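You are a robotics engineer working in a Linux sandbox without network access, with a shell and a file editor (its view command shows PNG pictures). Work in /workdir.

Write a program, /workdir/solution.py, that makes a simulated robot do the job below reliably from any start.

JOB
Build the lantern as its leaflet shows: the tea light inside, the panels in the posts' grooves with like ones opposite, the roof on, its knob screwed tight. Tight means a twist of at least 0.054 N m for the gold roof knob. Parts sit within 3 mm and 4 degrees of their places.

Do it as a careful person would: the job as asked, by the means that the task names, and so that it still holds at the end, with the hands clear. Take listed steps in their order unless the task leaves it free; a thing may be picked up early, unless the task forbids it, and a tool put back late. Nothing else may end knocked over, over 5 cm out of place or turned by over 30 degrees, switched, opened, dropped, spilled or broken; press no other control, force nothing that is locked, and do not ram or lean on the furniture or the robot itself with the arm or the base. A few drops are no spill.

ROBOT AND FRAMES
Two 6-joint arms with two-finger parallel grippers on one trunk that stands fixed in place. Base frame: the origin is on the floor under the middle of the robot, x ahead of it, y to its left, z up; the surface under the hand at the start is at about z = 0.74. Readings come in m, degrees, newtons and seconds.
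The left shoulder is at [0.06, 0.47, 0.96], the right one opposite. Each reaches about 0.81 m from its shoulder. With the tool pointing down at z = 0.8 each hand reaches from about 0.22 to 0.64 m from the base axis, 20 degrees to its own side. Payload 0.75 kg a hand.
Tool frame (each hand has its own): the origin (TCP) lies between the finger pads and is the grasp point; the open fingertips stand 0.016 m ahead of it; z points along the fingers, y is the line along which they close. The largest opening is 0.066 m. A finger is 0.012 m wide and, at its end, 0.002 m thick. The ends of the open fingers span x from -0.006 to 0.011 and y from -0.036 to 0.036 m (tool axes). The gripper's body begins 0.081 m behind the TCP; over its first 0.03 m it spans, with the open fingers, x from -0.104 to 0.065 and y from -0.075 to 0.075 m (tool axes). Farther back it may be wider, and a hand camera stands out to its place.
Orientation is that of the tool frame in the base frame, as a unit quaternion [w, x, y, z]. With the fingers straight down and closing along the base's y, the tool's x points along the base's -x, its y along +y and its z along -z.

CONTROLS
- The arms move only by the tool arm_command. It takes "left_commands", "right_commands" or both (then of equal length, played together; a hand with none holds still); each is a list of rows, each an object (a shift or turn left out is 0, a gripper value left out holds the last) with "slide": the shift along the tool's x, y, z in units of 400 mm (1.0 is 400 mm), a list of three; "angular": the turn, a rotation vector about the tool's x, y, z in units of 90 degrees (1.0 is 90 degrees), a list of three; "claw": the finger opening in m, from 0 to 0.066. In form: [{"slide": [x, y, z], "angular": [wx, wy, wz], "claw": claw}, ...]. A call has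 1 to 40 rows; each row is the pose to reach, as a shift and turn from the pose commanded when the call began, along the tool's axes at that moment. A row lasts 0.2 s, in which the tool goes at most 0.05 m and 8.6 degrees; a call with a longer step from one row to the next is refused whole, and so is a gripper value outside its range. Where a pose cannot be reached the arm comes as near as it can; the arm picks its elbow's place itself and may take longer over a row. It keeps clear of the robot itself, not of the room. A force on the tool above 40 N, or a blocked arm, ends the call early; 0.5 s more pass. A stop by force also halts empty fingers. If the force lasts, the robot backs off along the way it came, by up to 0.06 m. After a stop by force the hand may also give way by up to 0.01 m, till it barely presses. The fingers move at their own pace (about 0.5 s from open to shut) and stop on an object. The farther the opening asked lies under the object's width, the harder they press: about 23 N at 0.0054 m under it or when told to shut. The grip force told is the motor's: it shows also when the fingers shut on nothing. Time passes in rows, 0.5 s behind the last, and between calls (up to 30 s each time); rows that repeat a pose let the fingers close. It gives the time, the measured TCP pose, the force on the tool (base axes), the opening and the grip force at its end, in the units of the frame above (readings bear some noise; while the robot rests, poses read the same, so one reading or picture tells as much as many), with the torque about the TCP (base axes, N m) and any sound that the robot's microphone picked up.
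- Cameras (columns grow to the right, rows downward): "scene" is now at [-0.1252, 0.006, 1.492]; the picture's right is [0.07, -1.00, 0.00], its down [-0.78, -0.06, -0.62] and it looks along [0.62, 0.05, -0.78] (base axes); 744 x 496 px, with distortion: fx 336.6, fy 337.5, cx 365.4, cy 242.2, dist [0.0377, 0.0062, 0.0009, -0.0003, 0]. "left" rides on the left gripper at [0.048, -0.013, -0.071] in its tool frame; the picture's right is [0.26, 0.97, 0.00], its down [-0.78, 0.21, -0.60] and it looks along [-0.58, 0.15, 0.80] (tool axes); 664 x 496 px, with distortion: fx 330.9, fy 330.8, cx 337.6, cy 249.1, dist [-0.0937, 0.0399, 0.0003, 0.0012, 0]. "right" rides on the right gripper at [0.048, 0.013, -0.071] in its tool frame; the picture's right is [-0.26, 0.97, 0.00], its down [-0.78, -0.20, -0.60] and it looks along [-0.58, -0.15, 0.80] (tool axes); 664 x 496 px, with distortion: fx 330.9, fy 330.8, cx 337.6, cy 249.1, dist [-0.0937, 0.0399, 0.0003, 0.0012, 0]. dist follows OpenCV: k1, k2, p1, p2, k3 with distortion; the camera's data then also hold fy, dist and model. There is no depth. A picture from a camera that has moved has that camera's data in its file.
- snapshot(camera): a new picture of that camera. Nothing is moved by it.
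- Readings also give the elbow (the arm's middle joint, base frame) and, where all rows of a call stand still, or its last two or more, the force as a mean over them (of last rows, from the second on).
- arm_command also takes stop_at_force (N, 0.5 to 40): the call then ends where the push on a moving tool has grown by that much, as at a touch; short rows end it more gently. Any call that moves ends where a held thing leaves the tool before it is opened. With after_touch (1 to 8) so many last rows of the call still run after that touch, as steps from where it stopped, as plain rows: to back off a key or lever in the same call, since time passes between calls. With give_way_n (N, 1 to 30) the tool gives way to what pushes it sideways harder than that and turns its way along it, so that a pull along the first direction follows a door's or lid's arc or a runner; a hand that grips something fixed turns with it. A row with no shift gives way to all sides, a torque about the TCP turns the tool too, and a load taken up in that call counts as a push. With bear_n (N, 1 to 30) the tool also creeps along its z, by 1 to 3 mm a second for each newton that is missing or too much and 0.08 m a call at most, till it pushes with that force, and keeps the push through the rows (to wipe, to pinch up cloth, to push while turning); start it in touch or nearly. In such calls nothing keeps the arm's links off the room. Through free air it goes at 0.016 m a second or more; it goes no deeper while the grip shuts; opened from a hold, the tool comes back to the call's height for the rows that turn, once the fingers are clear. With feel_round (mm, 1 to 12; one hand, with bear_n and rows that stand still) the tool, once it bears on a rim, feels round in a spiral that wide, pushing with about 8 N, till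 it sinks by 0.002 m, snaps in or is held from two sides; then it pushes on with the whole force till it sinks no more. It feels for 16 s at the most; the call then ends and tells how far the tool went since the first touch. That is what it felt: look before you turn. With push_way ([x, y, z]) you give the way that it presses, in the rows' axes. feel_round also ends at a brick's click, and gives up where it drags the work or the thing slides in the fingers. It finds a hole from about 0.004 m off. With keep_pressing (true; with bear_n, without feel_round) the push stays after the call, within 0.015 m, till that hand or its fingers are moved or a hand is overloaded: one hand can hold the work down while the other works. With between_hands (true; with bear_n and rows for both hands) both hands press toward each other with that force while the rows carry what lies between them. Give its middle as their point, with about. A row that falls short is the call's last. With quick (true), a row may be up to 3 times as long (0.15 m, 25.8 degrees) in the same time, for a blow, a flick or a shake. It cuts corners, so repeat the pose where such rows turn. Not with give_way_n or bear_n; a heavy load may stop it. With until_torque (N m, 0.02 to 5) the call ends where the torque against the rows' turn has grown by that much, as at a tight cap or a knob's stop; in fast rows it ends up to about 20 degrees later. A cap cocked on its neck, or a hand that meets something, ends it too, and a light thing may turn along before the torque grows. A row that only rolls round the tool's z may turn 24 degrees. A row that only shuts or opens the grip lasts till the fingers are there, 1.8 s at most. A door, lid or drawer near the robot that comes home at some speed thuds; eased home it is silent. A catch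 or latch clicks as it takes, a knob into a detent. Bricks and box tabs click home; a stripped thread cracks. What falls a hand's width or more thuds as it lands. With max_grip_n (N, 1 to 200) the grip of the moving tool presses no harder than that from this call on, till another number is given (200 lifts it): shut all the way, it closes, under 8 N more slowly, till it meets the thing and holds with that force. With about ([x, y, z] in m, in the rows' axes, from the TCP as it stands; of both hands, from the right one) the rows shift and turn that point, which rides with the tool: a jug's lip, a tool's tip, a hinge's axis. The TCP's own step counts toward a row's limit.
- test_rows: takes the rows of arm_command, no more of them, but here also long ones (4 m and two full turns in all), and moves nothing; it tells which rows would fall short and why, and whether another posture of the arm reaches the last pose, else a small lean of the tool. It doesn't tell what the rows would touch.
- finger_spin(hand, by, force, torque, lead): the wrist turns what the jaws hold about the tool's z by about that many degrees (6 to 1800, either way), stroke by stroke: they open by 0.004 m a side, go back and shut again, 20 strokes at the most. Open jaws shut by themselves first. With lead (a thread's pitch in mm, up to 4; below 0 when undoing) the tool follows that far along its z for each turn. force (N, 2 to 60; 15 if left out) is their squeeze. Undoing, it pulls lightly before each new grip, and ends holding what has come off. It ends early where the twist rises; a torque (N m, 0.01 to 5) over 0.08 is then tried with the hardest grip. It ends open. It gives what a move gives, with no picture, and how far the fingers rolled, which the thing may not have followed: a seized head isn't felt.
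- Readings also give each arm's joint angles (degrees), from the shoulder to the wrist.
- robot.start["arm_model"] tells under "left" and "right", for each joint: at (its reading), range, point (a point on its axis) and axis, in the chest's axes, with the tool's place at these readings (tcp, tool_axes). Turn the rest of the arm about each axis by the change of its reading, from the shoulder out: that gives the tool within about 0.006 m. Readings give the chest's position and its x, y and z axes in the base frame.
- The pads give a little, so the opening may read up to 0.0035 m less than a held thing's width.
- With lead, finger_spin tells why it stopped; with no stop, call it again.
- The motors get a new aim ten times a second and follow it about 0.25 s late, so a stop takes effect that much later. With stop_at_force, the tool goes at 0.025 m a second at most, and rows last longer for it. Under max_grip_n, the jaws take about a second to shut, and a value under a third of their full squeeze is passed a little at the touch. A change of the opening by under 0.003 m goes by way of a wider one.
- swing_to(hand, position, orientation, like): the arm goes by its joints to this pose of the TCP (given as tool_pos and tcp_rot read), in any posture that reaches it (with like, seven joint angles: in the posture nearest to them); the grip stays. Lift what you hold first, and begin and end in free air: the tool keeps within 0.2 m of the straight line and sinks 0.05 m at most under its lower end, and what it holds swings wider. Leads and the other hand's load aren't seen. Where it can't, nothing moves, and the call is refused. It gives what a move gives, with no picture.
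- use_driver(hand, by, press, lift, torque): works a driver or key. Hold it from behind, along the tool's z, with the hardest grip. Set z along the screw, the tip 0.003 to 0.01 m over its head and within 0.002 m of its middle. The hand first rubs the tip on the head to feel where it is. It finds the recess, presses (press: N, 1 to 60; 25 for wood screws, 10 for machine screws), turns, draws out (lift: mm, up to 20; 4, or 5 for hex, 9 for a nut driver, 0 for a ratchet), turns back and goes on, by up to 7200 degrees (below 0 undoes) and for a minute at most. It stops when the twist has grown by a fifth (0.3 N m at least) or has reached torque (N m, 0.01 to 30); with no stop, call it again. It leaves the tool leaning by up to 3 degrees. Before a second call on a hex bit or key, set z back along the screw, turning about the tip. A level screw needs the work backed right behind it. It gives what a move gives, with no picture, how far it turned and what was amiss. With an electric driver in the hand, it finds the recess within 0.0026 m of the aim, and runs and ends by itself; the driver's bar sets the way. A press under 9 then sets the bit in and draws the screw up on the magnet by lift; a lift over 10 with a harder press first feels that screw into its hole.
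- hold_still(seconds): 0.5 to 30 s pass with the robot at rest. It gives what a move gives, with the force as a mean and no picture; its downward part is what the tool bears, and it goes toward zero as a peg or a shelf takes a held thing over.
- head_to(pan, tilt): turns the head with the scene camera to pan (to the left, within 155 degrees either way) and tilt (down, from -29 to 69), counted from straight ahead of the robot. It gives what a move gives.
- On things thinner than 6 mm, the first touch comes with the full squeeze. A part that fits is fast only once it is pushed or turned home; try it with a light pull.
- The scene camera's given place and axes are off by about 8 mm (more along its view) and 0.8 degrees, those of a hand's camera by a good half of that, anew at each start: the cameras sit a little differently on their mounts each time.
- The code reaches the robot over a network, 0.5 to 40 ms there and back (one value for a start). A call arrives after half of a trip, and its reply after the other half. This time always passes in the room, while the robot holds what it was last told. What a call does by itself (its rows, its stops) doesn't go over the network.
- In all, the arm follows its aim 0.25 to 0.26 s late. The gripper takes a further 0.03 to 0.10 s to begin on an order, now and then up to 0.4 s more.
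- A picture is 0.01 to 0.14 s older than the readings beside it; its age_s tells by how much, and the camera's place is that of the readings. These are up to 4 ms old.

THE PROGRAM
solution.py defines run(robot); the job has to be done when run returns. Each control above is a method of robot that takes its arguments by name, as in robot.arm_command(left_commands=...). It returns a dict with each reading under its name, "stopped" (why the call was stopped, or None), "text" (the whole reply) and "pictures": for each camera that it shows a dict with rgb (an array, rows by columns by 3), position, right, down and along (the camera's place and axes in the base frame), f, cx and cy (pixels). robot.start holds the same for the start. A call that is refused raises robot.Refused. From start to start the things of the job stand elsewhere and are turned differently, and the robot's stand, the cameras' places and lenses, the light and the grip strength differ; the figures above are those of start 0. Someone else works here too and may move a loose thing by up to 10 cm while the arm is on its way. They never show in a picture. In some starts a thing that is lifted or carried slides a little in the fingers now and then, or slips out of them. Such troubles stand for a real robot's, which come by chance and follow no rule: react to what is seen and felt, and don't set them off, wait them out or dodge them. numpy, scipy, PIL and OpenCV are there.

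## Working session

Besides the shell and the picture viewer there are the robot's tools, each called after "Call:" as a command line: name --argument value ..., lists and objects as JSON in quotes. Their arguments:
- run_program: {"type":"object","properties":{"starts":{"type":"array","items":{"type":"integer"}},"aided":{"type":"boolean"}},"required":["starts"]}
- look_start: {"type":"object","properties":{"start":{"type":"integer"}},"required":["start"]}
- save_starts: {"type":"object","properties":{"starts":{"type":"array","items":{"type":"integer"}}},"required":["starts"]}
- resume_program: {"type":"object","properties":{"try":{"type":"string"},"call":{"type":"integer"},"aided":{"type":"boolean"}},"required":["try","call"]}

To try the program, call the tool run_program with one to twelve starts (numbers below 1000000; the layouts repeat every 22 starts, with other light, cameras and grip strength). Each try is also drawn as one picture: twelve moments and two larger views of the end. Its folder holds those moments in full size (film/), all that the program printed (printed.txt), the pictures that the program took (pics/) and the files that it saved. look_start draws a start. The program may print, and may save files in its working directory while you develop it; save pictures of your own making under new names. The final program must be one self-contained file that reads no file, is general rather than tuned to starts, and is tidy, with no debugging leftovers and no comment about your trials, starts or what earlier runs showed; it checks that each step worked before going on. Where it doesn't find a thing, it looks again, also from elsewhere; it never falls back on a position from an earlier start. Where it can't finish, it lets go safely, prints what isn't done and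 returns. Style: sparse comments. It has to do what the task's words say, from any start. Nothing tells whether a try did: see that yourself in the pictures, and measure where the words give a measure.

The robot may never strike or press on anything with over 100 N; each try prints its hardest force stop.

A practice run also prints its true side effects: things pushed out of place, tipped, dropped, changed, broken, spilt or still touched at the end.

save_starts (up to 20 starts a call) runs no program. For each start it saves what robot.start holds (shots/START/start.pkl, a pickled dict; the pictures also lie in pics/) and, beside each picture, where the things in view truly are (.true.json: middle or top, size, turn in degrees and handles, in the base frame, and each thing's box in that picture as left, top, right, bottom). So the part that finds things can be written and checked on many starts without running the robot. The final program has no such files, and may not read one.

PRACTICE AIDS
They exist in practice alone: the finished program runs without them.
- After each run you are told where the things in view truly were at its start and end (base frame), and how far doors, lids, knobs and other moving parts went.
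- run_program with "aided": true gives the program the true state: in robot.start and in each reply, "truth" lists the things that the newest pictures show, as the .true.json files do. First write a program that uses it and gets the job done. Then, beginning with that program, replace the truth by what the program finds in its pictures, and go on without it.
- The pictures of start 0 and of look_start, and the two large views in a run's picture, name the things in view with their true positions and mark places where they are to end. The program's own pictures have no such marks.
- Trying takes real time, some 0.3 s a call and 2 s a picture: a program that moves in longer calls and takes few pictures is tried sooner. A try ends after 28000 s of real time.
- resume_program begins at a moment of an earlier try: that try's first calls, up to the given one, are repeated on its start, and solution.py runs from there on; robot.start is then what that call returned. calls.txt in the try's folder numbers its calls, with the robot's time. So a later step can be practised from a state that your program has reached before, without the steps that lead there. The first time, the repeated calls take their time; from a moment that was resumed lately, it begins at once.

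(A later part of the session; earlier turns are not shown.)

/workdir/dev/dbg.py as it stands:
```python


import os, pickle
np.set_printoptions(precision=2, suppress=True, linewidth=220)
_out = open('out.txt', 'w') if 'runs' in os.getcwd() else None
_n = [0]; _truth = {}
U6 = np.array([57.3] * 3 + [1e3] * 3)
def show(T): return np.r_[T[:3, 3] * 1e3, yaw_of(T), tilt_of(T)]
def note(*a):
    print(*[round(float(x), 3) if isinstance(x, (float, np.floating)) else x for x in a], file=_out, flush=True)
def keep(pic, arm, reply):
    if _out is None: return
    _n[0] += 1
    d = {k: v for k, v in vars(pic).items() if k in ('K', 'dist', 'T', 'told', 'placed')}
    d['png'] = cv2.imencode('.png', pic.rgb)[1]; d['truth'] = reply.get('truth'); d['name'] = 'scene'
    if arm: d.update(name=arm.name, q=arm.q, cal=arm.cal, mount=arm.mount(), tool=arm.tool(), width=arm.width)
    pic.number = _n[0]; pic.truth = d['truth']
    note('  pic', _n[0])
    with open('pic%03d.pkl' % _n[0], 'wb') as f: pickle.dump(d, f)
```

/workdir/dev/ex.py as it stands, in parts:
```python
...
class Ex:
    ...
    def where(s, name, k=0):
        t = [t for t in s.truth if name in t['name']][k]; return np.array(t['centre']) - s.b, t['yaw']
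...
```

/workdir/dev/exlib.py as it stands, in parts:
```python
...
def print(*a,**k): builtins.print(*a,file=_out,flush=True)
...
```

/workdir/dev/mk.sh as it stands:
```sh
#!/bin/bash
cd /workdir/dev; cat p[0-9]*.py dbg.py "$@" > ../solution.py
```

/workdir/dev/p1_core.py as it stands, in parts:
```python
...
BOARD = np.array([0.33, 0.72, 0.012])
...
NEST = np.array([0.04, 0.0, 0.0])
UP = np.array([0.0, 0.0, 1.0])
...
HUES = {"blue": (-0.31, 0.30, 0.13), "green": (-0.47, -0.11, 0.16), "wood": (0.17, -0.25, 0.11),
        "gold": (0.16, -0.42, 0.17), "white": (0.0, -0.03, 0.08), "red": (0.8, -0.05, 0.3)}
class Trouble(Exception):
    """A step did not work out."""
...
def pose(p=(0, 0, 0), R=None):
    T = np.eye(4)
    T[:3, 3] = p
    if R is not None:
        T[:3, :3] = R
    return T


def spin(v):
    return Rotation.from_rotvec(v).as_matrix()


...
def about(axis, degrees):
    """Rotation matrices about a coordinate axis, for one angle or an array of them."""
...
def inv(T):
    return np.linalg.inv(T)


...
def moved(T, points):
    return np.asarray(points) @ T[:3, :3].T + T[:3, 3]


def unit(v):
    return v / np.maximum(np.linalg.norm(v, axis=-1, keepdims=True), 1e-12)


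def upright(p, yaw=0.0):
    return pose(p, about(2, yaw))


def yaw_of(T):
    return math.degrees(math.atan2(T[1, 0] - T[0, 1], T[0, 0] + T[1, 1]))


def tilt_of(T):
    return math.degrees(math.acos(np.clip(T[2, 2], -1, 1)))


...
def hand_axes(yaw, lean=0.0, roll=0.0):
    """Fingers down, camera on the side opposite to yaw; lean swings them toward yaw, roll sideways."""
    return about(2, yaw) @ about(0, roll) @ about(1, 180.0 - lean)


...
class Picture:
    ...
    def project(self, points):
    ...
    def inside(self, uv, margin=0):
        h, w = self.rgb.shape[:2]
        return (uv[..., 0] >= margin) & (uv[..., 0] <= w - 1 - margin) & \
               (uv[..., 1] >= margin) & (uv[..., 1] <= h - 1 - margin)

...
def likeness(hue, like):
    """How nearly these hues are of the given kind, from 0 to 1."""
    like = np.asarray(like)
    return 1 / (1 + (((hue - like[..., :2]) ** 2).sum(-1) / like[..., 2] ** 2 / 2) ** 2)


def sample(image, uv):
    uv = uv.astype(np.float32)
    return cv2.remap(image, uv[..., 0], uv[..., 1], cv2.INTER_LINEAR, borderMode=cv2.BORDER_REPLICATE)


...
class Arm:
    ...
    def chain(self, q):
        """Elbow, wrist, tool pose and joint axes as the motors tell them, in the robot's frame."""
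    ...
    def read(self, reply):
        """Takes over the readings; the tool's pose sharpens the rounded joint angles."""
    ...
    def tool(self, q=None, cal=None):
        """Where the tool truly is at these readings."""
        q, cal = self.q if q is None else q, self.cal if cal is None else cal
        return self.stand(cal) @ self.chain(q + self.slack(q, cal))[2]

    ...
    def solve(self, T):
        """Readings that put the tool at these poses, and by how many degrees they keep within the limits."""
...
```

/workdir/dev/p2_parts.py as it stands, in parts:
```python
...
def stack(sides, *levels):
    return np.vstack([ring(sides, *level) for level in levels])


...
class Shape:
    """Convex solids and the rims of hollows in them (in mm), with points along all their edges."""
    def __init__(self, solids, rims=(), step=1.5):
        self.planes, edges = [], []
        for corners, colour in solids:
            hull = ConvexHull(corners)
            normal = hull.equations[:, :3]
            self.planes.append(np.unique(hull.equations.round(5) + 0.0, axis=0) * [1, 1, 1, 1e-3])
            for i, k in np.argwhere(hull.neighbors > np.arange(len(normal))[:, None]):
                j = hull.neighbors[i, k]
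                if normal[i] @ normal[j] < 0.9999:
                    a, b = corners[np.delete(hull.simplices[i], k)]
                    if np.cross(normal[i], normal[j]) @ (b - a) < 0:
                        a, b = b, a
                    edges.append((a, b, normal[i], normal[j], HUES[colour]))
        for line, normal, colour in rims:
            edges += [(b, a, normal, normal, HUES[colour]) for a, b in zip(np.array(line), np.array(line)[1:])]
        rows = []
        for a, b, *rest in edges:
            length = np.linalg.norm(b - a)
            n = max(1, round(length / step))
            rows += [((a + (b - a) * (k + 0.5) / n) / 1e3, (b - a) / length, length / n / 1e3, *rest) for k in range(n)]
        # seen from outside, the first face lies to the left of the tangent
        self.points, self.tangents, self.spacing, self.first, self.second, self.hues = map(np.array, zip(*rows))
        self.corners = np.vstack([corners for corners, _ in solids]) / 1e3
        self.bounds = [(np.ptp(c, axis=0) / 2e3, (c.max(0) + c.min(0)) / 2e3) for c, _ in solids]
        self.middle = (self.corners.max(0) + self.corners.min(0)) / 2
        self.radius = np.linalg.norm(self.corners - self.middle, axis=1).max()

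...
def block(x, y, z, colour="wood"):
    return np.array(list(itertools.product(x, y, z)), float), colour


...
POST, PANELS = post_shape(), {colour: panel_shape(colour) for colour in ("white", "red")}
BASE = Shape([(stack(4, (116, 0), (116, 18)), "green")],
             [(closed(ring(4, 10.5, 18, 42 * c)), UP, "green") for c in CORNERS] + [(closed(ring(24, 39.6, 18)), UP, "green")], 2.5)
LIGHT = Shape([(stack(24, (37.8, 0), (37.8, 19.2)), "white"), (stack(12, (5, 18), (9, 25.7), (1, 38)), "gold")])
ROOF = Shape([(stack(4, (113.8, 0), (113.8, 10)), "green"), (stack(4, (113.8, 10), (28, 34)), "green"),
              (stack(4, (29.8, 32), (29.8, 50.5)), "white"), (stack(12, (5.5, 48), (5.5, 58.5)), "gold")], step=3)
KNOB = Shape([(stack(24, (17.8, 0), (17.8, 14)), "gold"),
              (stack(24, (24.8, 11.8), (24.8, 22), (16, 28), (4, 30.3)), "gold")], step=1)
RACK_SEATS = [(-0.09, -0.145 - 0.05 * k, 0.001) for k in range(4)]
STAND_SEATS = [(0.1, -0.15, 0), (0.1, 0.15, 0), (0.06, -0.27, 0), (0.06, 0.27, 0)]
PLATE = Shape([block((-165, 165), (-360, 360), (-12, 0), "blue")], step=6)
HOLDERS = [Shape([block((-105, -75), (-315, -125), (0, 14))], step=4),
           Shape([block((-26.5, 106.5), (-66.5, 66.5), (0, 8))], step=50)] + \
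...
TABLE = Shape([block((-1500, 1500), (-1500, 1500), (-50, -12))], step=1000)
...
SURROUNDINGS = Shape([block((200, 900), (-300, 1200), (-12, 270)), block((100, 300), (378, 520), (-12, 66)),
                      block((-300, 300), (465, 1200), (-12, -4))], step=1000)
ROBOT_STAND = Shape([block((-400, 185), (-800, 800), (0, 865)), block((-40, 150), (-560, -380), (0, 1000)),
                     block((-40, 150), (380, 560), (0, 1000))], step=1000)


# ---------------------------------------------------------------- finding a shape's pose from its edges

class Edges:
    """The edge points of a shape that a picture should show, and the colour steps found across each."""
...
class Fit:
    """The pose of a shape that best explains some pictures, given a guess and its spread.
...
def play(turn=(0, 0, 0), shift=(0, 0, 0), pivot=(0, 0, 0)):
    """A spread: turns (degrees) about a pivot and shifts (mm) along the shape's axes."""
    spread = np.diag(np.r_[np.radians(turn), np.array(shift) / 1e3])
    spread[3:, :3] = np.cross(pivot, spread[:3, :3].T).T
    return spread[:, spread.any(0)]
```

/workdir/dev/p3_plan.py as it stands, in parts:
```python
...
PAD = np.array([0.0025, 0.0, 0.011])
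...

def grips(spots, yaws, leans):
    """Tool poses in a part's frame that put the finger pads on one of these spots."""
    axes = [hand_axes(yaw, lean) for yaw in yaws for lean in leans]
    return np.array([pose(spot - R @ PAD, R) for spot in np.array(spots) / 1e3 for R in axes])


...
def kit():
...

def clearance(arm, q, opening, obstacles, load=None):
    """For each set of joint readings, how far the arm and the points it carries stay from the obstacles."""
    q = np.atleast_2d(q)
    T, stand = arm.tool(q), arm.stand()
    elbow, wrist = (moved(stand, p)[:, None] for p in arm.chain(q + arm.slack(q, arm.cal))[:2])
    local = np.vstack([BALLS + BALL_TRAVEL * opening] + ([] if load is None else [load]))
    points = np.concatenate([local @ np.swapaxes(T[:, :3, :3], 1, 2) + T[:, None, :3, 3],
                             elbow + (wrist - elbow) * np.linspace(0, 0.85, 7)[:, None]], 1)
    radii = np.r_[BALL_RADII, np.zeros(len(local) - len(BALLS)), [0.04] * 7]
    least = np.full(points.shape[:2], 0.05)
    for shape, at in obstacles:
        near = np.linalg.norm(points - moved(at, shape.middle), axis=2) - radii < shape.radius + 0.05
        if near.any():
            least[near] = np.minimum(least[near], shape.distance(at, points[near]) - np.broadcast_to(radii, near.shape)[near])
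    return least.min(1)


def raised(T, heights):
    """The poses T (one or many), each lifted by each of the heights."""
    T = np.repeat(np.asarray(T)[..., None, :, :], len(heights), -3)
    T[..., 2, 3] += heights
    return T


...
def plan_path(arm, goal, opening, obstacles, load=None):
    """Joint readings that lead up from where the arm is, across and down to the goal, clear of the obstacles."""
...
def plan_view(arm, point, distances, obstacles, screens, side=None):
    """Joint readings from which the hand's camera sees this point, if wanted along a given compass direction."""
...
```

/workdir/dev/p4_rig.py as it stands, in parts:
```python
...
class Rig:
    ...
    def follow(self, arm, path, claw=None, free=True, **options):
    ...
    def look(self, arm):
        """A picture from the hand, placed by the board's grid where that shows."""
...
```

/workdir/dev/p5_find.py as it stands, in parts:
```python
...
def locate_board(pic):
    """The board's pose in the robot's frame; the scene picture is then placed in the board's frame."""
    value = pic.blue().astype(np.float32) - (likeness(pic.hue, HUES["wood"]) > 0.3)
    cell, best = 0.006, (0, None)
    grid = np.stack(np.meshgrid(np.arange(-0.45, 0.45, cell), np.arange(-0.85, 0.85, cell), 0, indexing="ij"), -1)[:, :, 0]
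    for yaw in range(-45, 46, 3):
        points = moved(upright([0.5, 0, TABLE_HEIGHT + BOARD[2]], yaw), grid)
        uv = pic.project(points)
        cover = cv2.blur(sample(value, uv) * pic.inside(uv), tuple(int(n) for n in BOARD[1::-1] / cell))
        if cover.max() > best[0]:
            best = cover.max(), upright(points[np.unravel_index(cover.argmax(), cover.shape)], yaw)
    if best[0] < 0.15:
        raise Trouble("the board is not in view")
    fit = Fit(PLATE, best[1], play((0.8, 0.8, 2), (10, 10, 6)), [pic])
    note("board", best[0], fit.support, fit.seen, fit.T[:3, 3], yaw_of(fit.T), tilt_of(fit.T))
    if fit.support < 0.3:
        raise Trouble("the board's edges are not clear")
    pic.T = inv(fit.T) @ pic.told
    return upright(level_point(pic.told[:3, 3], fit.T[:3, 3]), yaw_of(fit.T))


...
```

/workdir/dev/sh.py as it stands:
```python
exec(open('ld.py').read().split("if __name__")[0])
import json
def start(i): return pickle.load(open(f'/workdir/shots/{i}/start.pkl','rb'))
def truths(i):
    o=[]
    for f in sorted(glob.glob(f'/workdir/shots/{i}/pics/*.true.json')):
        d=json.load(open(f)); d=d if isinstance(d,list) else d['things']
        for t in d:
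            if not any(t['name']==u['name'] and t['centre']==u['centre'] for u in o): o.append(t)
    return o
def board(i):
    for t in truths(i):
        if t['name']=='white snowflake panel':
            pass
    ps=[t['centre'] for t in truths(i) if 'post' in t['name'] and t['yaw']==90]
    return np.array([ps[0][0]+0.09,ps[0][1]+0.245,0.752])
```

View /tmp/m.png

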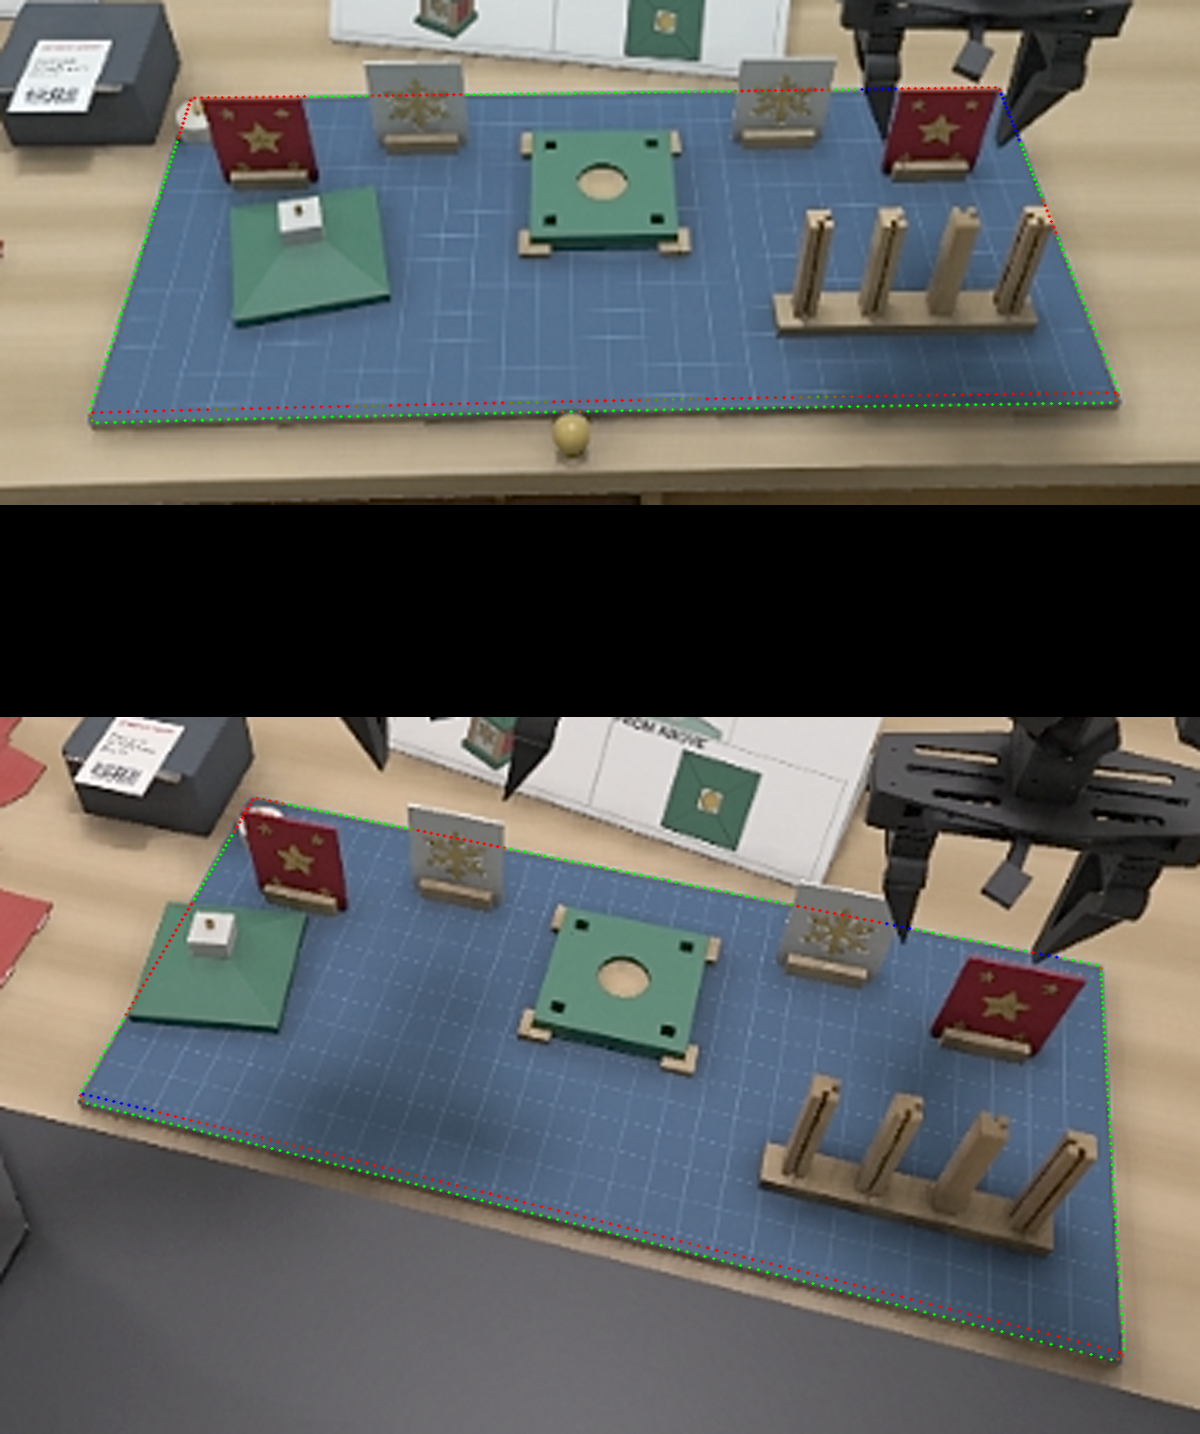

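```bash
cd /workdir/dev; python3 - <<'E'
s=open('p2_parts.py').read()
s=s.replace('''PLATE = Shape([block((-165, 165), (-360, 360), (-12, 0), "blue")], step=6)''','''PLATE, PLATE_TOP = (Shape([block((-165, 165), (-360, 360), (-depth, 0), "blue")], step=6) for depth in (12, 0.1))''')
open('p2_parts.py','w').write(s)
s=open('p5_find.py').read()
s=s.replace("Fit(PLATE,","Fit(PLATE_TOP,")
a=s.index("    return upright(level_point")
s=s[:a]+'''    eye, way = pic.told[:3, 3], fit.T[:3, 3] - pic.told[:3, 3]
    return upright(eye + way * (best[1][2, 3] - eye[2]) / way[2], yaw_of(fit.T))
'''
open('p5_find.py','w').write(s)
E
cat > /tmp/l.py <<'E'
exec(open('sh.py').read())
import time
_note=note; L=[]
def note(*a): L.append(a)
o=[]
for i in range(24):
    p=Picture(start(i)['pictures']['scene']); t=time.time(); T=locate_board(p); b=board(i)
    f=Fit(BASE,pose(NEST),play(shift=(5,5,0)),[p])
    o.append(np.r_[(T[:3,3]-b)[:2]*1e3,yaw_of(T),L[-1][2],(p.T[:3,3]+b-p.told[:3,3])*1e3,f.T[:2,3]*1e3])
o=np.array(o); print(o.mean(0),o.std(0),np.abs(o).max(0),o[:,3].min(),sep='\n')
E
python3 /tmp/l.py
```

```text
[ 3.35 -0.3  -0.11  0.56 -1.96 -0.69  2.47 40.22 -0.05]
[11.39 10.09  0.54  0.04  6.99  4.72  7.15  0.37  1.61]
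[30.28 16.87  1.1   0.65 18.92 12.58 20.18 41.55  7.62]
0.5008043732376309
```

```bash
cd /workdir/dev; python3 - <<'E'
s=open('p2_parts.py').read()
s=s.replace('''                     block((-40, 150), (380, 560), (0, 1000))], step=1000)
''','''                     block((-40, 150), (380, 560), (0, 1000))], step=1000)
HAND_BULK = Shape([block((-30, 30), (-60, 60), (-70, 16)), block((-114, 65), (-78, 78), (-138, -70)),
                   block((-40, 40), (-40, 40), (-240, -138))], step=1000)
LINK_BULK = Shape([block((-45, 45), (-45, 45), (-45, 320))], step=1000)
''')
open('p2_parts.py','w').write(s)
s=open('p3_plan.py').read()
s=s.replace('''def raised(T, heights):''','''def bulk(arm):
    """An arm as obstacles for the other one."""
    stand = arm.stand()
    joints = moved(stand, [arm.shoulder, *arm.chain(arm.q)[:2]])
    links = [pose(a, Rotation.align_vectors([b - a], [UP])[0].as_matrix()) for a, b in zip(joints, joints[1:])]
    return [(HAND_BULK, arm.tool())] + [(LINK_BULK, T) for T in links]


def raised(T, heights):''')
open('p3_plan.py','w').write(s)
E
cat > p6_build.py <<'E'


# ---------------------------------------------------------------- the job

class Builder(Rig):
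    def __init__(self, robot):
        super().__init__(robot)
        self.light, self.posts, self.panels, self.roof, self.knob = kit()
        self.parts = [self.light, *self.posts, *self.panels, self.roof, self.knob]
        self.base = pose(NEST)
        self.board = self.home = None
        self.held = None
        self.pictures = []

    def things(self, *without):
        """Shapes and poses of all that stands on the board."""
        return [(BASE, self.base)] + [(holder, np.eye(4)) for holder in HOLDERS] + \
            [(part.shape, part.T) for part in self.parts if part.T is not None and part not in without and part is not self.held]

    def obstacles(self, arm, *without):
        other = self.left if arm is self.right else self.right
        return self.things(*without) + bulk(other) + [(PLATE, np.eye(4)), (TABLE, np.eye(4)), (ROBOT_STAND, arm.stand()),
                                                      (SURROUNDINGS, inv(self.board) @ self.home)]

    def travel(self, arm, q, claw=None):
        load = None if self.held is None else moved(self.hold, self.held.outline)
        path = plan_path(arm, q, max(arm.width, claw or 0), self.obstacles(arm), load)
        if not self.follow(arm, path, claw):
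            raise Trouble("the arm was stopped on its way")

    def park(self, arm):
        q = arm.solve(arm.stand() @ pose([0.29, -0.56 * arm.sign, 1.03], hand_axes(0)))[0]
        if np.abs(q - arm.q).max() > 5:
            self.travel(arm, q)

    def view(self, arm, point, distances=(0.27, 0.32), side=None):
        self.travel(arm, plan_view(arm, np.asarray(point), distances, self.obstacles(arm), self.things(), side), 0.066)
        return self.look(arm)

    def overview(self):
        """A scene picture in the board's frame, and the board's pose in the robot's."""
        reply = self.robot.snapshot(camera="scene")
        pic = Picture(reply["pictures"]["scene"])
        T = locate_board(pic)
        keep(pic, None, reply)
        return pic, T

    def survey(self):
        self.board = self.home = locate_board(Picture(self.robot.start["pictures"]["scene"]))
        for arm in self.arms:
            arm.told_stand = inv(self.board)
        for arm in sorted(self.arms, key=lambda a: -abs(a.tool()[1, 3])):
            self.park(arm)
        pic, self.board = self.overview()
        self.home, self.pictures = self.board, [pic]
        for arm, views in ((self.left, (((0.04, 0.03), -30), ((0.0, 0.06), -110), ((0.12, 0.24), 100), ((-0.08, 0.25), 170))),
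                           (self.right, (((0.04, -0.03), 30), ((0.0, -0.06), 110), ((0.12, -0.22), -100), ((-0.08, -0.22), 170),
                                         ((-0.09, -0.2), -20)))):
            arm.told_stand = inv(self.board)
            self.pictures += [self.view(arm, (x, y, 0), side=side) for (x, y), side in views]
            self.park(arm)
E
cat > e11.py <<'E'


def run(robot):
    b = Builder(robot); b.survey()
    pickle.dump(robot.start.get('truth'), open('truth.pkl', 'wb'))
E
./mk.sh e11.py; cat > fake.py <<'E'
exec(open('ld.py').read().split("if __name__")[0])
E
cat > /tmp/l.py <<'E'
exec(open('sh.py').read())
for i in range(0,24,3):
    s=start(i); print(s['left_tool_pos'],s['right_tool_pos'],s['left_joint angles'],s['right_joint angles'],s['head pan, tilt'])
E
python3 /tmp/l.py
```

```text
[0.3455, 0.0773, 0.9658] [0.3189, -0.1537, 1.03] [54.0, 27.3, 0.0, 69.2, 0.0, 84.4, 53.9] [50.7, 10.2, 0.0, 82.7, 0.0, 87.8, 50.5] [4.2, 51.5]
[0.2787, 0.082, 1.0501] [0.4425, -0.3815, 1.0433] [60.6, 17.9, 0.0, 67.8, 0.0, 95.1, 60.5] [13.1, 6.8, 0.0, 84.6, 0.0, 89.2, 13.0] [3.0, 51.6]
[0.3433, 0.0855, 1.0178] [0.3647, -0.2053, 1.0494] [53.6, 25.0, 0.0, 62.9, 0.1, 92.9, 53.5] [41.0, 9.1, 0.0, 80.5, 0.0, 91.2, 40.9] [-3.1, 60.6]
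[0.4029, 0.1104, 0.9651] [0.3632, -0.207, 1.0179] [46.3, 29.8, 0.0, 65.1, 0.1, 85.9, 46.2] [41.0, 8.9, 0.0, 86.7, 0.0, 85.1, 40.9] [2.2, 56.0]
[0.2865, -0.0379, 0.9638] [0.3372, -0.3489, 1.0156] [65.9, 48.3, 0.0, 32.4, 0.1, 100.3, 65.8] [23.6, -9.6, 0.0, 109.3, 0.0, 80.8, 23.5] [-9.9, 48.0]
[0.3445, 0.0795, 0.9655] [0.3464, -0.2339, 1.0236] [53.9, 26.8, 0.0, 70.1, 0.1, 84.0, 53.8] [39.5, 2.9, 0.0, 93.5, -0.1, 84.1, 39.4] [6.2, 47.4]
[0.3413, 0.0952, 1.0129] [0.4248, -0.2925, 1.0496] [53.1, 22.7, 0.0, 67.5, -0.1, 90.4, 53.0] [26.0, 9.4, 0.0, 79.9, 0.0, 91.3, 25.8] [4.9, 55.4]
[0.3119, 0.1684, 1.0755] [0.3327, -0.1197, 1.007] [50.1, 7.2, 0.0, 78.0, 0.0, 95.5, 50.0] [52.1, 17.6, 0.0, 76.5, 0.0, 86.7, 52.0] [15.3, 52.4]
```

Call:
run_program --starts '[10,21]' --aided true

```text
start 10: the program ran to its end; ended at 55 s after 23 calls; force stops 0; side effects: none; picture: runs/016_start10/film.png
truly, at the start (base frame, m): battery tea light middle [0.674, 0.309, 0.771], turned -52.0 degrees; grooved corner post middle [0.46, -0.175, 0.809], turned 0.0 degrees; grooved corner post middle [0.46, -0.225, 0.809], turned 0.0 degrees; grooved corner post middle [0.46, -0.275, 0.809], turned 90.0 degrees; grooved corner post middle [0.46, -0.325, 0.809], turned -90.0 degrees; white snowflake panel middle [0.649, 0.12, 0.8], turned -90.0 degrees; red star panel middle [0.609, -0.3, 0.8], turned -90.0 degrees; white snowflake panel middle [0.649, -0.18, 0.8], turned -90.0 degrees; red star panel middle [0.609, 0.24, 0.8], turned -90.0 degrees; lantern roof middle [0.529, 0.199, 0.781], turned -168.0 degrees; gold roof knob middle [0.364, -0.003, 0.755], turned -175.0 degrees; red mailer front wall middle [0.424, 0.66, 0.741], turned to 0.0 degrees (shut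 90.0, open 0.0); red mailer left front ear middle [0.425, 0.775, 0.741], turned to -0.0 degrees (shut 90.0, open 0.0); red mailer right front ear middle [0.425, 0.545, 0.741], turned to -0.0 degrees (shut 90.0, open 0.0); red mailer middle [0.51, 0.66, 0.741], turned -90.0 degrees; red mailer left outer wall middle [0.51, 0.783, 0.741], turned to -0.0 degrees (shut 90.0, open 0.0)
truly, at the end (base frame, m): battery tea light middle [0.674, 0.309, 0.771], turned -52.0 degrees; grooved corner post middle [0.46, -0.175, 0.809], turned 0.0 degrees; grooved corner post middle [0.46, -0.225, 0.809], turned 0.0 degrees; grooved corner post middle [0.46, -0.275, 0.809], turned 90.0 degrees; grooved corner post middle [0.46, -0.325, 0.809], turned -90.0 degrees; white snowflake panel middle [0.649, 0.12, 0.8], turned -90.0 degrees; red star panel middle [0.609, -0.3, 0.8], turned -90.0 degrees; white snowflake panel middle [0.649, -0.18, 0.8], turned -90.0 degrees; red star panel middle [0.609, 0.24, 0.8], turned -90.0 degrees; lantern roof middle [0.529, 0.199, 0.781], turned -168.0 degrees; gold roof knob middle [0.364, -0.003, 0.755], turned -175.0 degrees; red mailer right front ear middle [0.425, 0.545, 0.741], turned to -0.0 degrees (shut 90.0, open 0.0); red mailer front wall middle [0.424, 0.66, 0.741], turned to 0.0 degrees (shut 90.0, open 0.0); red mailer right outer wall middle [0.51, 0.537, 0.741], turned to -0.0 degrees (shut 90.0, open 0.0); red mailer right wall top middle [0.51, 0.504, 0.741], turned to 0.0 degrees (shut 90.0, open 0.0); red mailer right inner wall middle [0.51, 0.472, 0.741], turned to 0.0 degrees (shut 90.0, open 0.0)
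truly, parts that move: red mailer front wall turns from 90 (shut) to 0 (open) degrees: 0 at the start, 0 to 0 on the way, 0 at the end; red mailer left front ear turns from 90 (shut) to 0 (open) degrees: -0 at the start, -0 to -0 on the way, -0 at the end; red mailer right front ear turns from 90 (shut) to 0 (open) degrees: -0 at the start, -0 to -0 on the way, -0 at the end; red mailer left outer wall turns from 90 (shut) to 0 (open) degrees: -0 at the start, -0 to -0 on the way, -0 at the end; red mailer right outer wall turns from 90 (shut) to 0 (open) degrees: -0 at the start, -0 to -0 on the way, -0 at the end; red mailer right wall top turns from 90 (shut) to 0 (open) degrees: 0 at the start, 0 to 0 on the way, 0 at the end; red mailer right inner wall turns from 90 (shut) to 0 (open) degrees: 0 at the start, 0 to 0 on the way, 0 at the end

start 21: the program ran to its end; ended at 57 s after 23 calls; force stops 0; side effects: none; picture: runs/016_start21/film.png
truly, at the start (base frame, m): battery tea light middle [0.52, 0.399, 0.771], turned -64.0 degrees; grooved corner post middle [0.31, -0.075, 0.809], turned 0.0 degrees; grooved corner post middle [0.31, -0.125, 0.809], turned 0.0 degrees; grooved corner post middle [0.31, -0.175, 0.809], turned 90.0 degrees; grooved corner post middle [0.31, -0.225, 0.809], turned -90.0 degrees; white snowflake panel middle [0.499, 0.22, 0.8], turned -90.0 degrees; red star panel middle [0.459, -0.2, 0.8], turned -90.0 degrees; white snowflake panel middle [0.499, -0.08, 0.8], turned -90.0 degrees; red star panel middle [0.459, 0.34, 0.8], turned -90.0 degrees; lantern roof middle [0.376, 0.377, 0.781], turned 100.0 degrees; gold roof knob middle [0.509, -0.231, 0.767], turned -104.0 degrees; blue project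 board middle [0.4, 0.07, 0.754], turned -90.0 degrees; lantern base middle [0.44, 0.07, 0.761], turned -90.0 degrees
truly, at the end (base frame, m): battery tea light middle [0.52, 0.399, 0.771], turned -64.0 degrees; grooved corner post middle [0.31, -0.075, 0.809], turned 0.0 degrees; grooved corner post middle [0.31, -0.125, 0.809], turned 0.0 degrees; grooved corner post middle [0.31, -0.175, 0.809], turned 90.0 degrees; grooved corner post middle [0.31, -0.225, 0.809], turned -90.0 degrees; white snowflake panel middle [0.499, 0.22, 0.8], turned -90.0 degrees; red star panel middle [0.459, -0.2, 0.8], turned -90.0 degrees; white snowflake panel middle [0.499, -0.08, 0.8], turned -90.0 degrees; red star panel middle [0.459, 0.34, 0.8], turned -90.0 degrees; lantern roof middle [0.376, 0.377, 0.781], turned 100.0 degrees; red mailer right inner wall middle [0.36, 0.572, 0.741], turned to 0.0 degrees (shut 90.0, open 0.0); red mailer right wall top middle [0.36, 0.604, 0.741], turned to 0.0 degrees (shut 90.0, open 0.0); red mailer right front ear middle [0.275, 0.645, 0.741], turned to -0.0 degrees (shut 90.0, open 0.0); red mailer right outer wall middle [0.36, 0.637, 0.741], turned to -0.0 degrees (shut 90.0, open 0.0); address label middle [0.526, 0.51, 0.815], turned -90.0 degrees; red mailer right back ear middle [0.445, 0.645, 0.741], turned to 0.0 degrees (shut 90.0, open 0.0)
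truly, parts that move: red mailer right inner wall turns from 90 (shut) to 0 (open) degrees: 0 at the start, 0 to 0 on the way, 0 at the end; red mailer right wall top turns from 90 (shut) to 0 (open) degrees: 0 at the start, 0 to 0 on the way, 0 at the end; red mailer right front ear turns from 90 (shut) to 0 (open) degrees: -0 at the start, -0 to -0 on the way, -0 at the end; red mailer right outer wall turns from 90 (shut) to 0 (open) degrees: -0 at the start, -0 to -0 on the way, -0 at the end; red mailer right back ear turns from 90 (shut) to 0 (open) degrees: 0 at the start, 0 to 0 on the way, 0 at the end
```

```bash
cd /workdir/runs; ls | tail -2; cat 016_start10/out.txt; tail -1 016_start10/calls.txt
```

```text
016_start10
016_start21
board 0.498 0.581 403.866 [ 0.55 -0.03  0.74] -0.521 0.474
board 0.5 0.589 415.946 [ 0.55 -0.03  0.74] -0.522 0.474
  pic 1
look left miss [-0.05 -0.02  0.52 -8.79 -2.55  4.57]
  pic 2
look left miss [-0.33 -0.08  0.16  2.34 14.63 -6.77]
  pic 3
look left miss [-0.16 -0.33  0.07  1.03 -1.89  1.4 ]
  pic 4
look left miss [-0.2   0.1   0.07  0.76  0.66  0.23]
  pic 5
look right miss [ 2.38  2.02 -3.23 -8.2   4.69  3.37]
  pic 6
look right miss [ 0.02 -0.47  0.16 -4.79 -3.2  -1.74]
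  pic 7
look right miss [-0.08  0.36  0.12 -1.07 -0.14 -1.16]
  pic 8
look right miss [ 0.17 -0.07 -0.14  0.68 -1.75  0.05]
  pic 9
look right miss [-0.06 -0.05  0.11 -0.7  -0.46 -0.03]
  pic 10
23 54.8 s arm_command
```

```bash
cd /workdir/dev; python3 ld.py 016_start10 4 0.5 1 2 3 4 5 6 7 8 9 10; python3 - <<'E'
import pickle
for t in pickle.load(open('/workdir/runs/016_start10/pic007.pkl','rb'))['truth'][:3]: print(t)
E
```

```text
{'name': 'battery tea light', 'centre': [0.674, 0.309, 0.771], 'size': [0.038, 0.038, 0.038], 'yaw': -52.0, 'tilt': 0, 'foot_top_z': [0.752, 0.79]}
{'name': 'grooved corner post', 'centre': [0.46, -0.175, 0.809], 'size': [0.016, 0.016, 0.113], 'yaw': 0.0, 'tilt': 0, 'foot_top_z': [0.753, 0.866]}
{'name': 'grooved corner post', 'centre': [0.46, -0.225, 0.809], 'size': [0.016, 0.016, 0.113], 'yaw': 0.0, 'tilt': 0, 'foot_top_z': [0.753, 0.866]}
```

View /tmp/m.png

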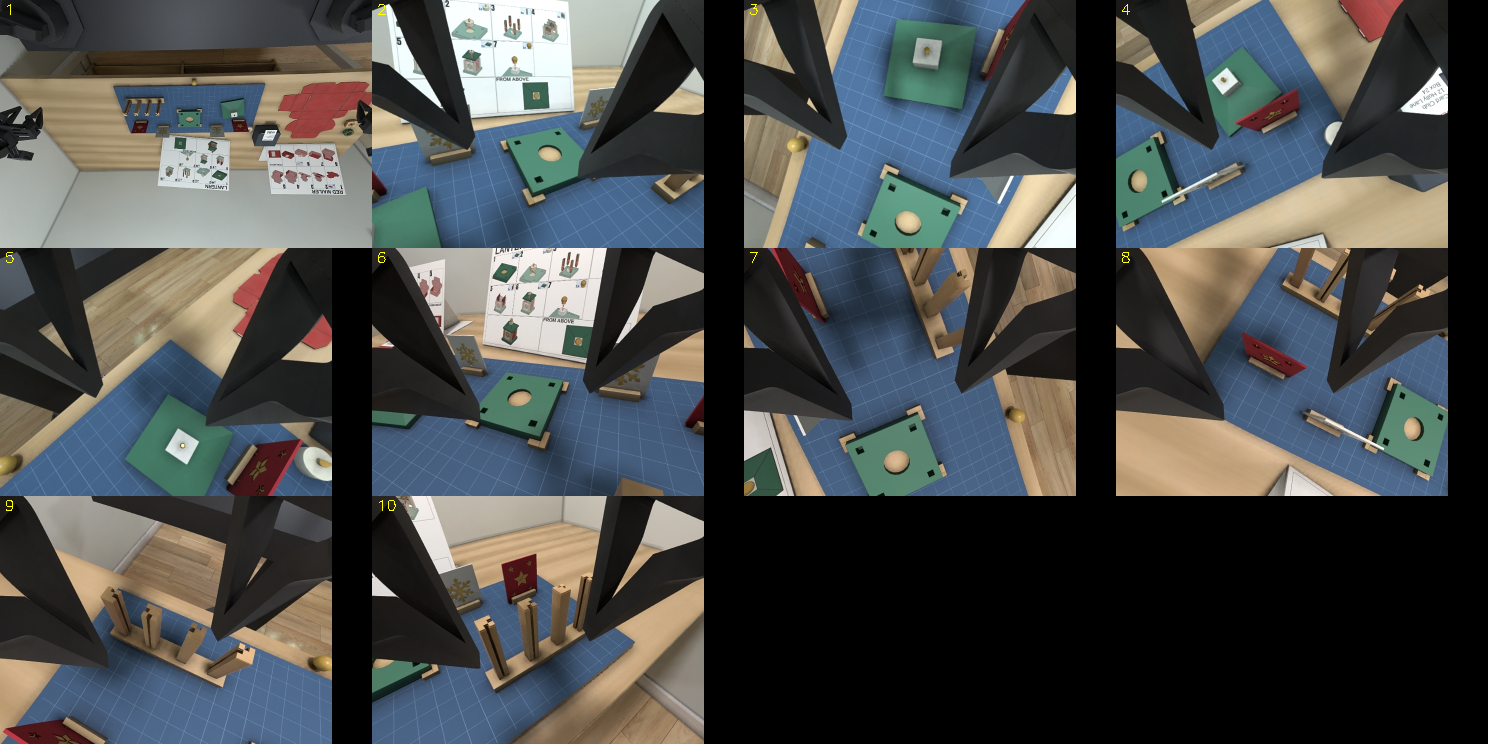

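```bash
cd /workdir/dev; python3 - <<'E'
s=open('p5_find.py').read()
s+='''

def silhouettes(pic, things):
    mask = np.zeros(pic.rgb.shape[:2], np.uint8)
    for shape, T in things:
        for solid in shape.solids:
            points = moved(T, solid)
            if ((points - pic.T[:3, 3]) @ pic.T[:3, 2]).min() > 0.02:
                cv2.fillConvexPoly(mask, cv2.convexHull(pic.project(points).round().astype(np.int32)), 1)
    return cv2.dilate(mask, np.ones((3, 3), np.uint8)) > 0


def level_at(xy):
    return np.where((np.abs(xy) < BOARD[:2] / 2).all(-1), 0, -BOARD[2])


def likely_places(part, pics, things, count=4):
    """Places where the pictures agree on a patch of the part's colour and size."""
    colour, height, radius = part.patch
    xy = np.stack(np.meshgrid(np.arange(-0.28, 0.3, 0.003), np.arange(-0.48, 0.5, 0.003), indexing="ij"), -1)
    points = np.dstack([xy, level_at(xy) + height])
    total, weight = np.zeros(xy.shape[:2]), np.full(xy.shape[:2], 0.7)
    for pic in pics:
        free = ~pic.robot & ~silhouettes(pic, things)
        like = likeness(pic.hue, HUES[colour]) * free
        if colour == "white":
            like *= np.clip(pic.soft.min(2) / 45 - 1.5, 0, 1)
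        sums = cv2.integral(np.dstack([like, free]).astype(np.float32), sdepth=cv2.CV_64F)
        depth = (points - pic.T[:3, 3]) @ pic.T[:3, 2]
        uv, r = pic.project(points) + 0.5, pic.K[0, 0] * radius / np.maximum(depth, 0.05)

        def within(scale):
            low, high = (np.clip(uv + s * scale * r[..., None], 0, free.shape[::-1]).round().astype(int) for s in (-1, 1))
            return sums[high[..., 1], high[..., 0]] - sums[low[..., 1], high[..., 0]] \\
                - sums[high[..., 1], low[..., 0]] + sums[low[..., 1], low[..., 0]]

        core, rim = within(0.65), within(1.6) - within(1.15)
        share = np.minimum(core[..., 1] / (1.3 * r) ** 2, 1) * np.minimum(rim[..., 1] / (1.5 * r) ** 2, 1) * (depth > 0.05)
        total += share * (core[..., 0] / (core[..., 1] + 1) - rim[..., 0] / (rim[..., 1] + 1))
        weight += share
    score, places = total / weight, []
    while len(places) < count and score.max() > 0.12:
        places.append(xy[np.unravel_index(score.argmax(), score.shape)])
        note("   place", part.name, places[-1] * 1e3, score.max())
        score[np.linalg.norm(xy - places[-1], axis=2) < 1.5 * radius] = 0
    return places


def resting_poses(part, xy):
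    """Ways in which a loose part may stand at this place, each with the spread to allow for."""
    _, height, radius = part.patch
    over = np.abs(xy) - BOARD[:2] / 2
    square = part.symmetry == 90
    slack = 2 + 80 * radius
    for yaw in (0, 30, 60) if square else (0,):
        yield upright(np.r_[xy, level_at(xy)], yaw), play((0, 0, 10 * square), (slack, slack, 0))
        if abs(over.max()) < radius:
            tip = spin(np.cross(UP, unit(np.r_[np.sign(xy) * (over > -radius), 0])) * math.atan2(BOARD[2], 1.3 * radius))
            R = tip @ about(2, yaw)
            yield pose(np.r_[xy, height - 0.004] - R[:, 2] * height, R), play((5, 5, 10 * square), (slack, slack, 2), UP * height)


def best_pictures(shape, T, pics, things, count=3):
    def worth(pic):
        edges = Edges(shape, T, pic, things)
        return (edges.weight * (sample(pic.robot.view(np.uint8), edges.uv[None])[0] == 0)).sum() if len(edges.uv) else 0

    return sorted(pics, key=worth, reverse=True)[:count]


def merit(fit):
    return fit.support * min(1.0, fit.seen / 30) ** 0.5


def search(part, pics, things):
    """The best fit of a loose part to the pictures, wherever it lies, or None."""
    best, most = None, 0.4
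    for xy in likely_places(part, pics, things):
        poses = list(resting_poses(part, xy))
        views = best_pictures(part.shape, poses[0][0], pics, things)
        for T, spread in poses:
            fit = Fit(part.shape, T, spread, views, things)
            worth = merit(fit) * (1 if tilt_of(T) < 0.1 else 0.9)
            note("     fit", show(fit.T), fit.support, fit.seen)
            if worth > most:
                best, most = fit, worth
        if most > 0.6:
            break
    return best
'''
open('p5_find.py','w').write(s)
s=open('p2_parts.py').read()
s=s.replace('''        self.corners = np.vstack([corners for corners, _ in solids]) / 1e3
''','''        self.solids = [corners / 1e3 for corners, _ in solids]
        self.corners = np.vstack(self.solids)
''')
open('p2_parts.py','w').write(s)
s=open('p3_plan.py').read()
a=s.index('def grips('); b=s.index('def clearance(')
s=s[:a]+'''def grips(spots, yaws, leans, pad=PAD):
    """Tool poses in a part's frame that put the finger pads on one of these spots."""
    axes = [hand_axes(yaw, lean) for yaw in yaws for lean in leans]
    return np.array([pose(spot - R @ pad, R) for spot in np.array(spots) / 1e3 for R in axes])


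class Part:
    """A piece of the kit: where it is, how it may be gripped, by what turn it repeats and what patch of colour it makes."""

    def __init__(self, name, shape, width, grips, symmetry, patch, T=None):
        self.name, self.shape, self.width, self.grips, self.symmetry, self.patch = name, shape, width, grips, symmetry, patch
        self.T = T
        self.opening = min(width + 0.016, 0.062)
        self.outline = shape.points[::max(1, len(shape.points) // 120)]
        self.done = False

    def turns(self, T):
        return [T @ upright((0, 0, 0), yaw) for yaw in range(0, 360, self.symmetry)]


QUARTERS, AROUND = range(0, 360, 90), range(0, 360, 15)
SCREWING_GRIPS = grips([(0, 0, 15)], AROUND, (0,), PAD * UP)


def kit():
    leans, wide = range(-15, 50, 5), range(-20, 51, 10)
    return (Part("tea light", LIGHT, 0.0378, grips([(0, 0, 14), (0, 0, 16.5)], AROUND, wide), 30, ("white", 0.014, 0.02)),
            [Part("post", POST, 0.016, grips([(0, 0, 88)], QUARTERS, leans), 360, ("wood", 0.008, 0.008), pose(seat))
             for seat in RACK_SEATS],
            [Part("panel", PANELS["white"], 0.003, grips([(0, y, z) for y in (-10, 0, 10) for z in (78, 84)], (90, 270), leans),
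                  180, None, pose(seat)) for seat in STAND_SEATS],
            Part("roof", ROOF, 0.0298, grips([(0, 0, 42), (0, 0, 45)], QUARTERS, range(-45, 50, 5)), 90, ("green", 0.014, 0.06)),
            Part("knob", KNOB, 0.0248, grips([(0, 0, 15)], AROUND, wide), 30, ("gold", 0.017, 0.013)))


'''+s[b:]
open('p3_plan.py','w').write(s)
E
cat > t_find.py <<'E'
exec(open('sh.py').read())
import time
def check(run,i,scene_only=False):
    P=list(load(run,range(1,11)).values()) if run else None
    if not run:
        p=Picture(start(i)['pictures']['scene']); locate_board(p); P=[p]
    light,posts,panels,roof,knob=kit(); b=board(i)
    things=[(BASE,pose(NEST))]+[(h,np.eye(4)) for h in HOLDERS]+[(p.shape,p.T) for p in posts+panels]
    for part,n in ((roof,'lantern roof'),(light,'tea light'),(knob,'knob')):
        t0=time.time(); f=search(part,P,things); t=[t for t in truths(i) if n in t['name']]
        s='%d %s '%(i,part.name)
        if f:
            things.append((part.shape,f.T)); s+='sup %.2f seen %d tilt %.0f '%(f.support,f.seen,tilt_of(f.T))
            if t: s+='err %s true tilt %s'%(((moved(f.T,part.shape.middle)-np.array(t[0]['centre'])+b)*1e3).round(1),t[0]['tilt'])
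        print(s,'%.1fs'%(time.time()-t0))
if __name__=='__main__':
    if sys.argv[1]=='q':
        def note(*a): pass
    for r in sys.argv[2:]:
        if r=='all':
            for i in range(22): check(None,i)
        else: check(r,int(r.split('start')[1])%22)
E
python3 t_find.py v 016_start10 016_start21
```

```text
   place roof [-19. 228.] 0.602
   place roof [275. -72.] 0.488
   place roof [188. -48.] 0.131
     fit [-21.05 229.05   0.    11.5    0.  ] 0.958 929.881
     fit [-21.02 229.17   0.    11.5    0.  ] 0.954 930.921
     fit [-19.91 228.1    0.   101.5    0.  ] 0.939 926.61
10 roof sup 0.96 seen 929 tilt 0 err [-0.1  0.1  0.2] true tilt 0 5.3s
   place tea light [122. 336.] 0.614
   place tea light [260. 231.] 0.48
   place tea light [221.  -9.] 0.426
   place tea light [ 209. -111.] 0.415
     fit [124.26 339.24   0.     0.     0.  ] 0.893 146.032
10 tea light sup 0.89 seen 146 tilt 0 err [0.3 0.2 0. ] true tilt 0 0.9s
   place knob [176.  18.] 0.327
   place knob [-175.   27.] 0.313
   place knob [176.  39.] 0.306
   place knob [176.  -3.] 0.29
     fit [176.79  19.57 -12.     0.     0.  ] 0.14 118.836
     fit [170.9   19.75  -4.34  -0.41  37.  ] 0.19 102.427
     fit [-185.84   26.93  -12.      0.      0.  ] 0.541 156.291
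     fit [-175.47   25.22   -8.85   -2.68   30.79] 0.35 168.283
     fit [176.79  39.77 -12.     0.     0.  ] 0.144 140.894
     fit [171.3   38.12  -4.35   0.94  35.3 ] 0.163 128.757
     fit [176.9   -3.03 -12.     0.     0.  ] 0.121 121.471
     fit [171.24  -4.15  -4.44   0.26  35.12] 0.166 110.018
10 knob sup 0.54 seen 156 tilt 0 err [ 0.2 -0.1  0.1] true tilt 0 2.0s
   place roof [-31. 288.] 0.609
   place roof [275. -30.] 0.487
   place roof [-19. 378.] 0.239
     fit [-23.99 306.99   0.     9.62   0.  ] 0.926 775.662
     fit [-23.61 306.9    0.     9.64   0.  ] 0.928 770.468
     fit [-20.91 306.76   0.    97.69   0.  ] 0.373 810.018
21 roof sup 0.93 seen 770 tilt 0 err [ 0.4 -0.1  0.2] true tilt 0 2.4s
   place tea light [122. 327.] 0.633
   place tea light [230.  18.] 0.521
   place tea light [281. 261.] 0.458
   place tea light [212. -78.] 0.406
     fit [120.02 329.25   0.     0.     0.  ] 0.927 223.375
21 tea light sup 0.93 seen 223 tilt 0 err [0.  0.2 0. ] true tilt 0 0.8s
   place knob [ 107. -303.] 0.451
   place knob [176. -66.] 0.318
   place knob [-175.  120.] 0.309
   place knob [176. -45.] 0.299
     fit [ 109.04 -301.05    0.      0.      0.  ] 0.96 62.328
21 knob sup 0.96 seen 62 tilt 0 err [ 0.  -0.   0.1] true tilt 0 0.7s
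```

```bash
cd /workdir/dev; cat > /tmp/l.py <<'E'
exec(open('sh.py').read())
def note(*a): pass
def stats(p,c,r,tag):
    uv=p.project(c); d=(c-p.T[:3,3])@p.T[:3,2]; R=p.K[0,0]*r/d
    if d<0 or not p.inside(uv,R+2): return
    v,u=np.mgrid[:p.hue.shape[0],:p.hue.shape[1]]; m=((u-uv[0])**2+(v-uv[1])**2<R*R)&~p.robot
    if m.sum()<10: return
    w=(likeness(p.hue,HUES['wood'])>0.2)&(p.soft[...,0]>110)
    print(tag,'knob r',np.quantile(p.hue[m][:,0],[.2,.5,.8]),'b',np.quantile(p.hue[m][:,1],[.2,.5,.8]),'| wood r',np.quantile(p.hue[w][:,0],[.1,.5,.9]),'b',np.quantile(p.hue[w][:,1],[.1,.5,.9]))
for run,i in (('016_start10',10),('016_start21',21)):
    c=np.array([t for t in truths(i) if 'knob' in t['name']][0]['centre'])-board(i)+[0,0,0.003]
    for n,p in load(run).items(): stats(p,c,0.008,'%d/%d'%(i,n))
for i in (0,2,5,6,8,9,13,14,18):
    p=Picture(start(i)['pictures']['scene']); locate_board(p)
    stats(p,np.array([t for t in truths(i) if 'knob' in t['name']][0]['centre'])-board(i)+[0,0,0.003],0.008,'s%d'%i)
E
python3 /tmp/l.py
```

```text
10/1 knob r [0.16 0.16 0.17] b [-0.6  -0.56 -0.49] | wood r [0.13 0.14 0.16] b [-0.27 -0.24 -0.2 ]
10/3 knob r [0.15 0.16 0.17] b [-0.59 -0.58 -0.49] | wood r [0.11 0.13 0.15] b [-0.24 -0.21 -0.19]
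10/7 knob r [0.15 0.16 0.17] b [-0.63 -0.59 -0.5 ] | wood r [0.11 0.14 0.17] b [-0.27 -0.22 -0.19]
10/9 knob r [0.15 0.16 0.17] b [-0.62 -0.59 -0.53] | wood r [0.11 0.13 0.16] b [-0.26 -0.22 -0.19]
21/1 knob r [1.17 1.19 1.2 ] b [0.11 0.14 0.16] | wood r [0.11 0.14 0.15] b [-0.27 -0.23 -0.17]
21/8 knob r [0.15 0.16 0.17] b [-0.63 -0.58 -0.5 ] | wood r [0.12 0.14 0.15] b [-0.25 -0.22 -0.19]
21/10 knob r [0.2  0.6  1.19] b [-0.52 -0.33  0.16] | wood r [0.12 0.13 0.15] b [-0.26 -0.22 -0.16]
s0 knob r [0.15 0.16 0.17] b [-0.54 -0.49 -0.42] | wood r [0.08 0.13 0.16] b [-0.26 -0.22 -0.13]
s2 knob r [0.14 0.15 0.16] b [-0.51 -0.46 -0.41] | wood r [0.06 0.14 0.17] b [-0.26 -0.22 -0.11]
s5 knob r [0.14 0.15 0.17] b [-0.54 -0.49 -0.44] | wood r [0.08 0.14 0.15] b [-0.26 -0.22 -0.13]
s6 knob r [0.15 0.15 0.16] b [-0.55 -0.5  -0.44] | wood r [0.12 0.13 0.16] b [-0.26 -0.23 -0.18]
s8 knob r [0.09 0.1  0.12] b [-0.35 -0.32 -0.26] | wood r [0.05 0.14 0.17] b [-0.27 -0.22 -0.1 ]
s9 knob r [0.14 0.15 0.16] b [-0.44 -0.37 -0.28] | wood r [0.12 0.14 0.16] b [-0.26 -0.23 -0.18]
s13 knob r [0.14 0.15 0.16] b [-0.53 -0.49 -0.41] | wood r [0.05 0.14 0.18] b [-0.27 -0.22 -0.1 ]
s14 knob r [0.15 0.16 0.17] b [-0.56 -0.5  -0.41] | wood r [0.13 0.14 0.18] b [-0.25 -0.23 -0.18]
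s18 knob r [0.13 0.14 0.15] b [-0.52 -0.47 -0.39] | wood r [0.07 0.14 0.17] b [-0.27 -0.24 -0.12]
```

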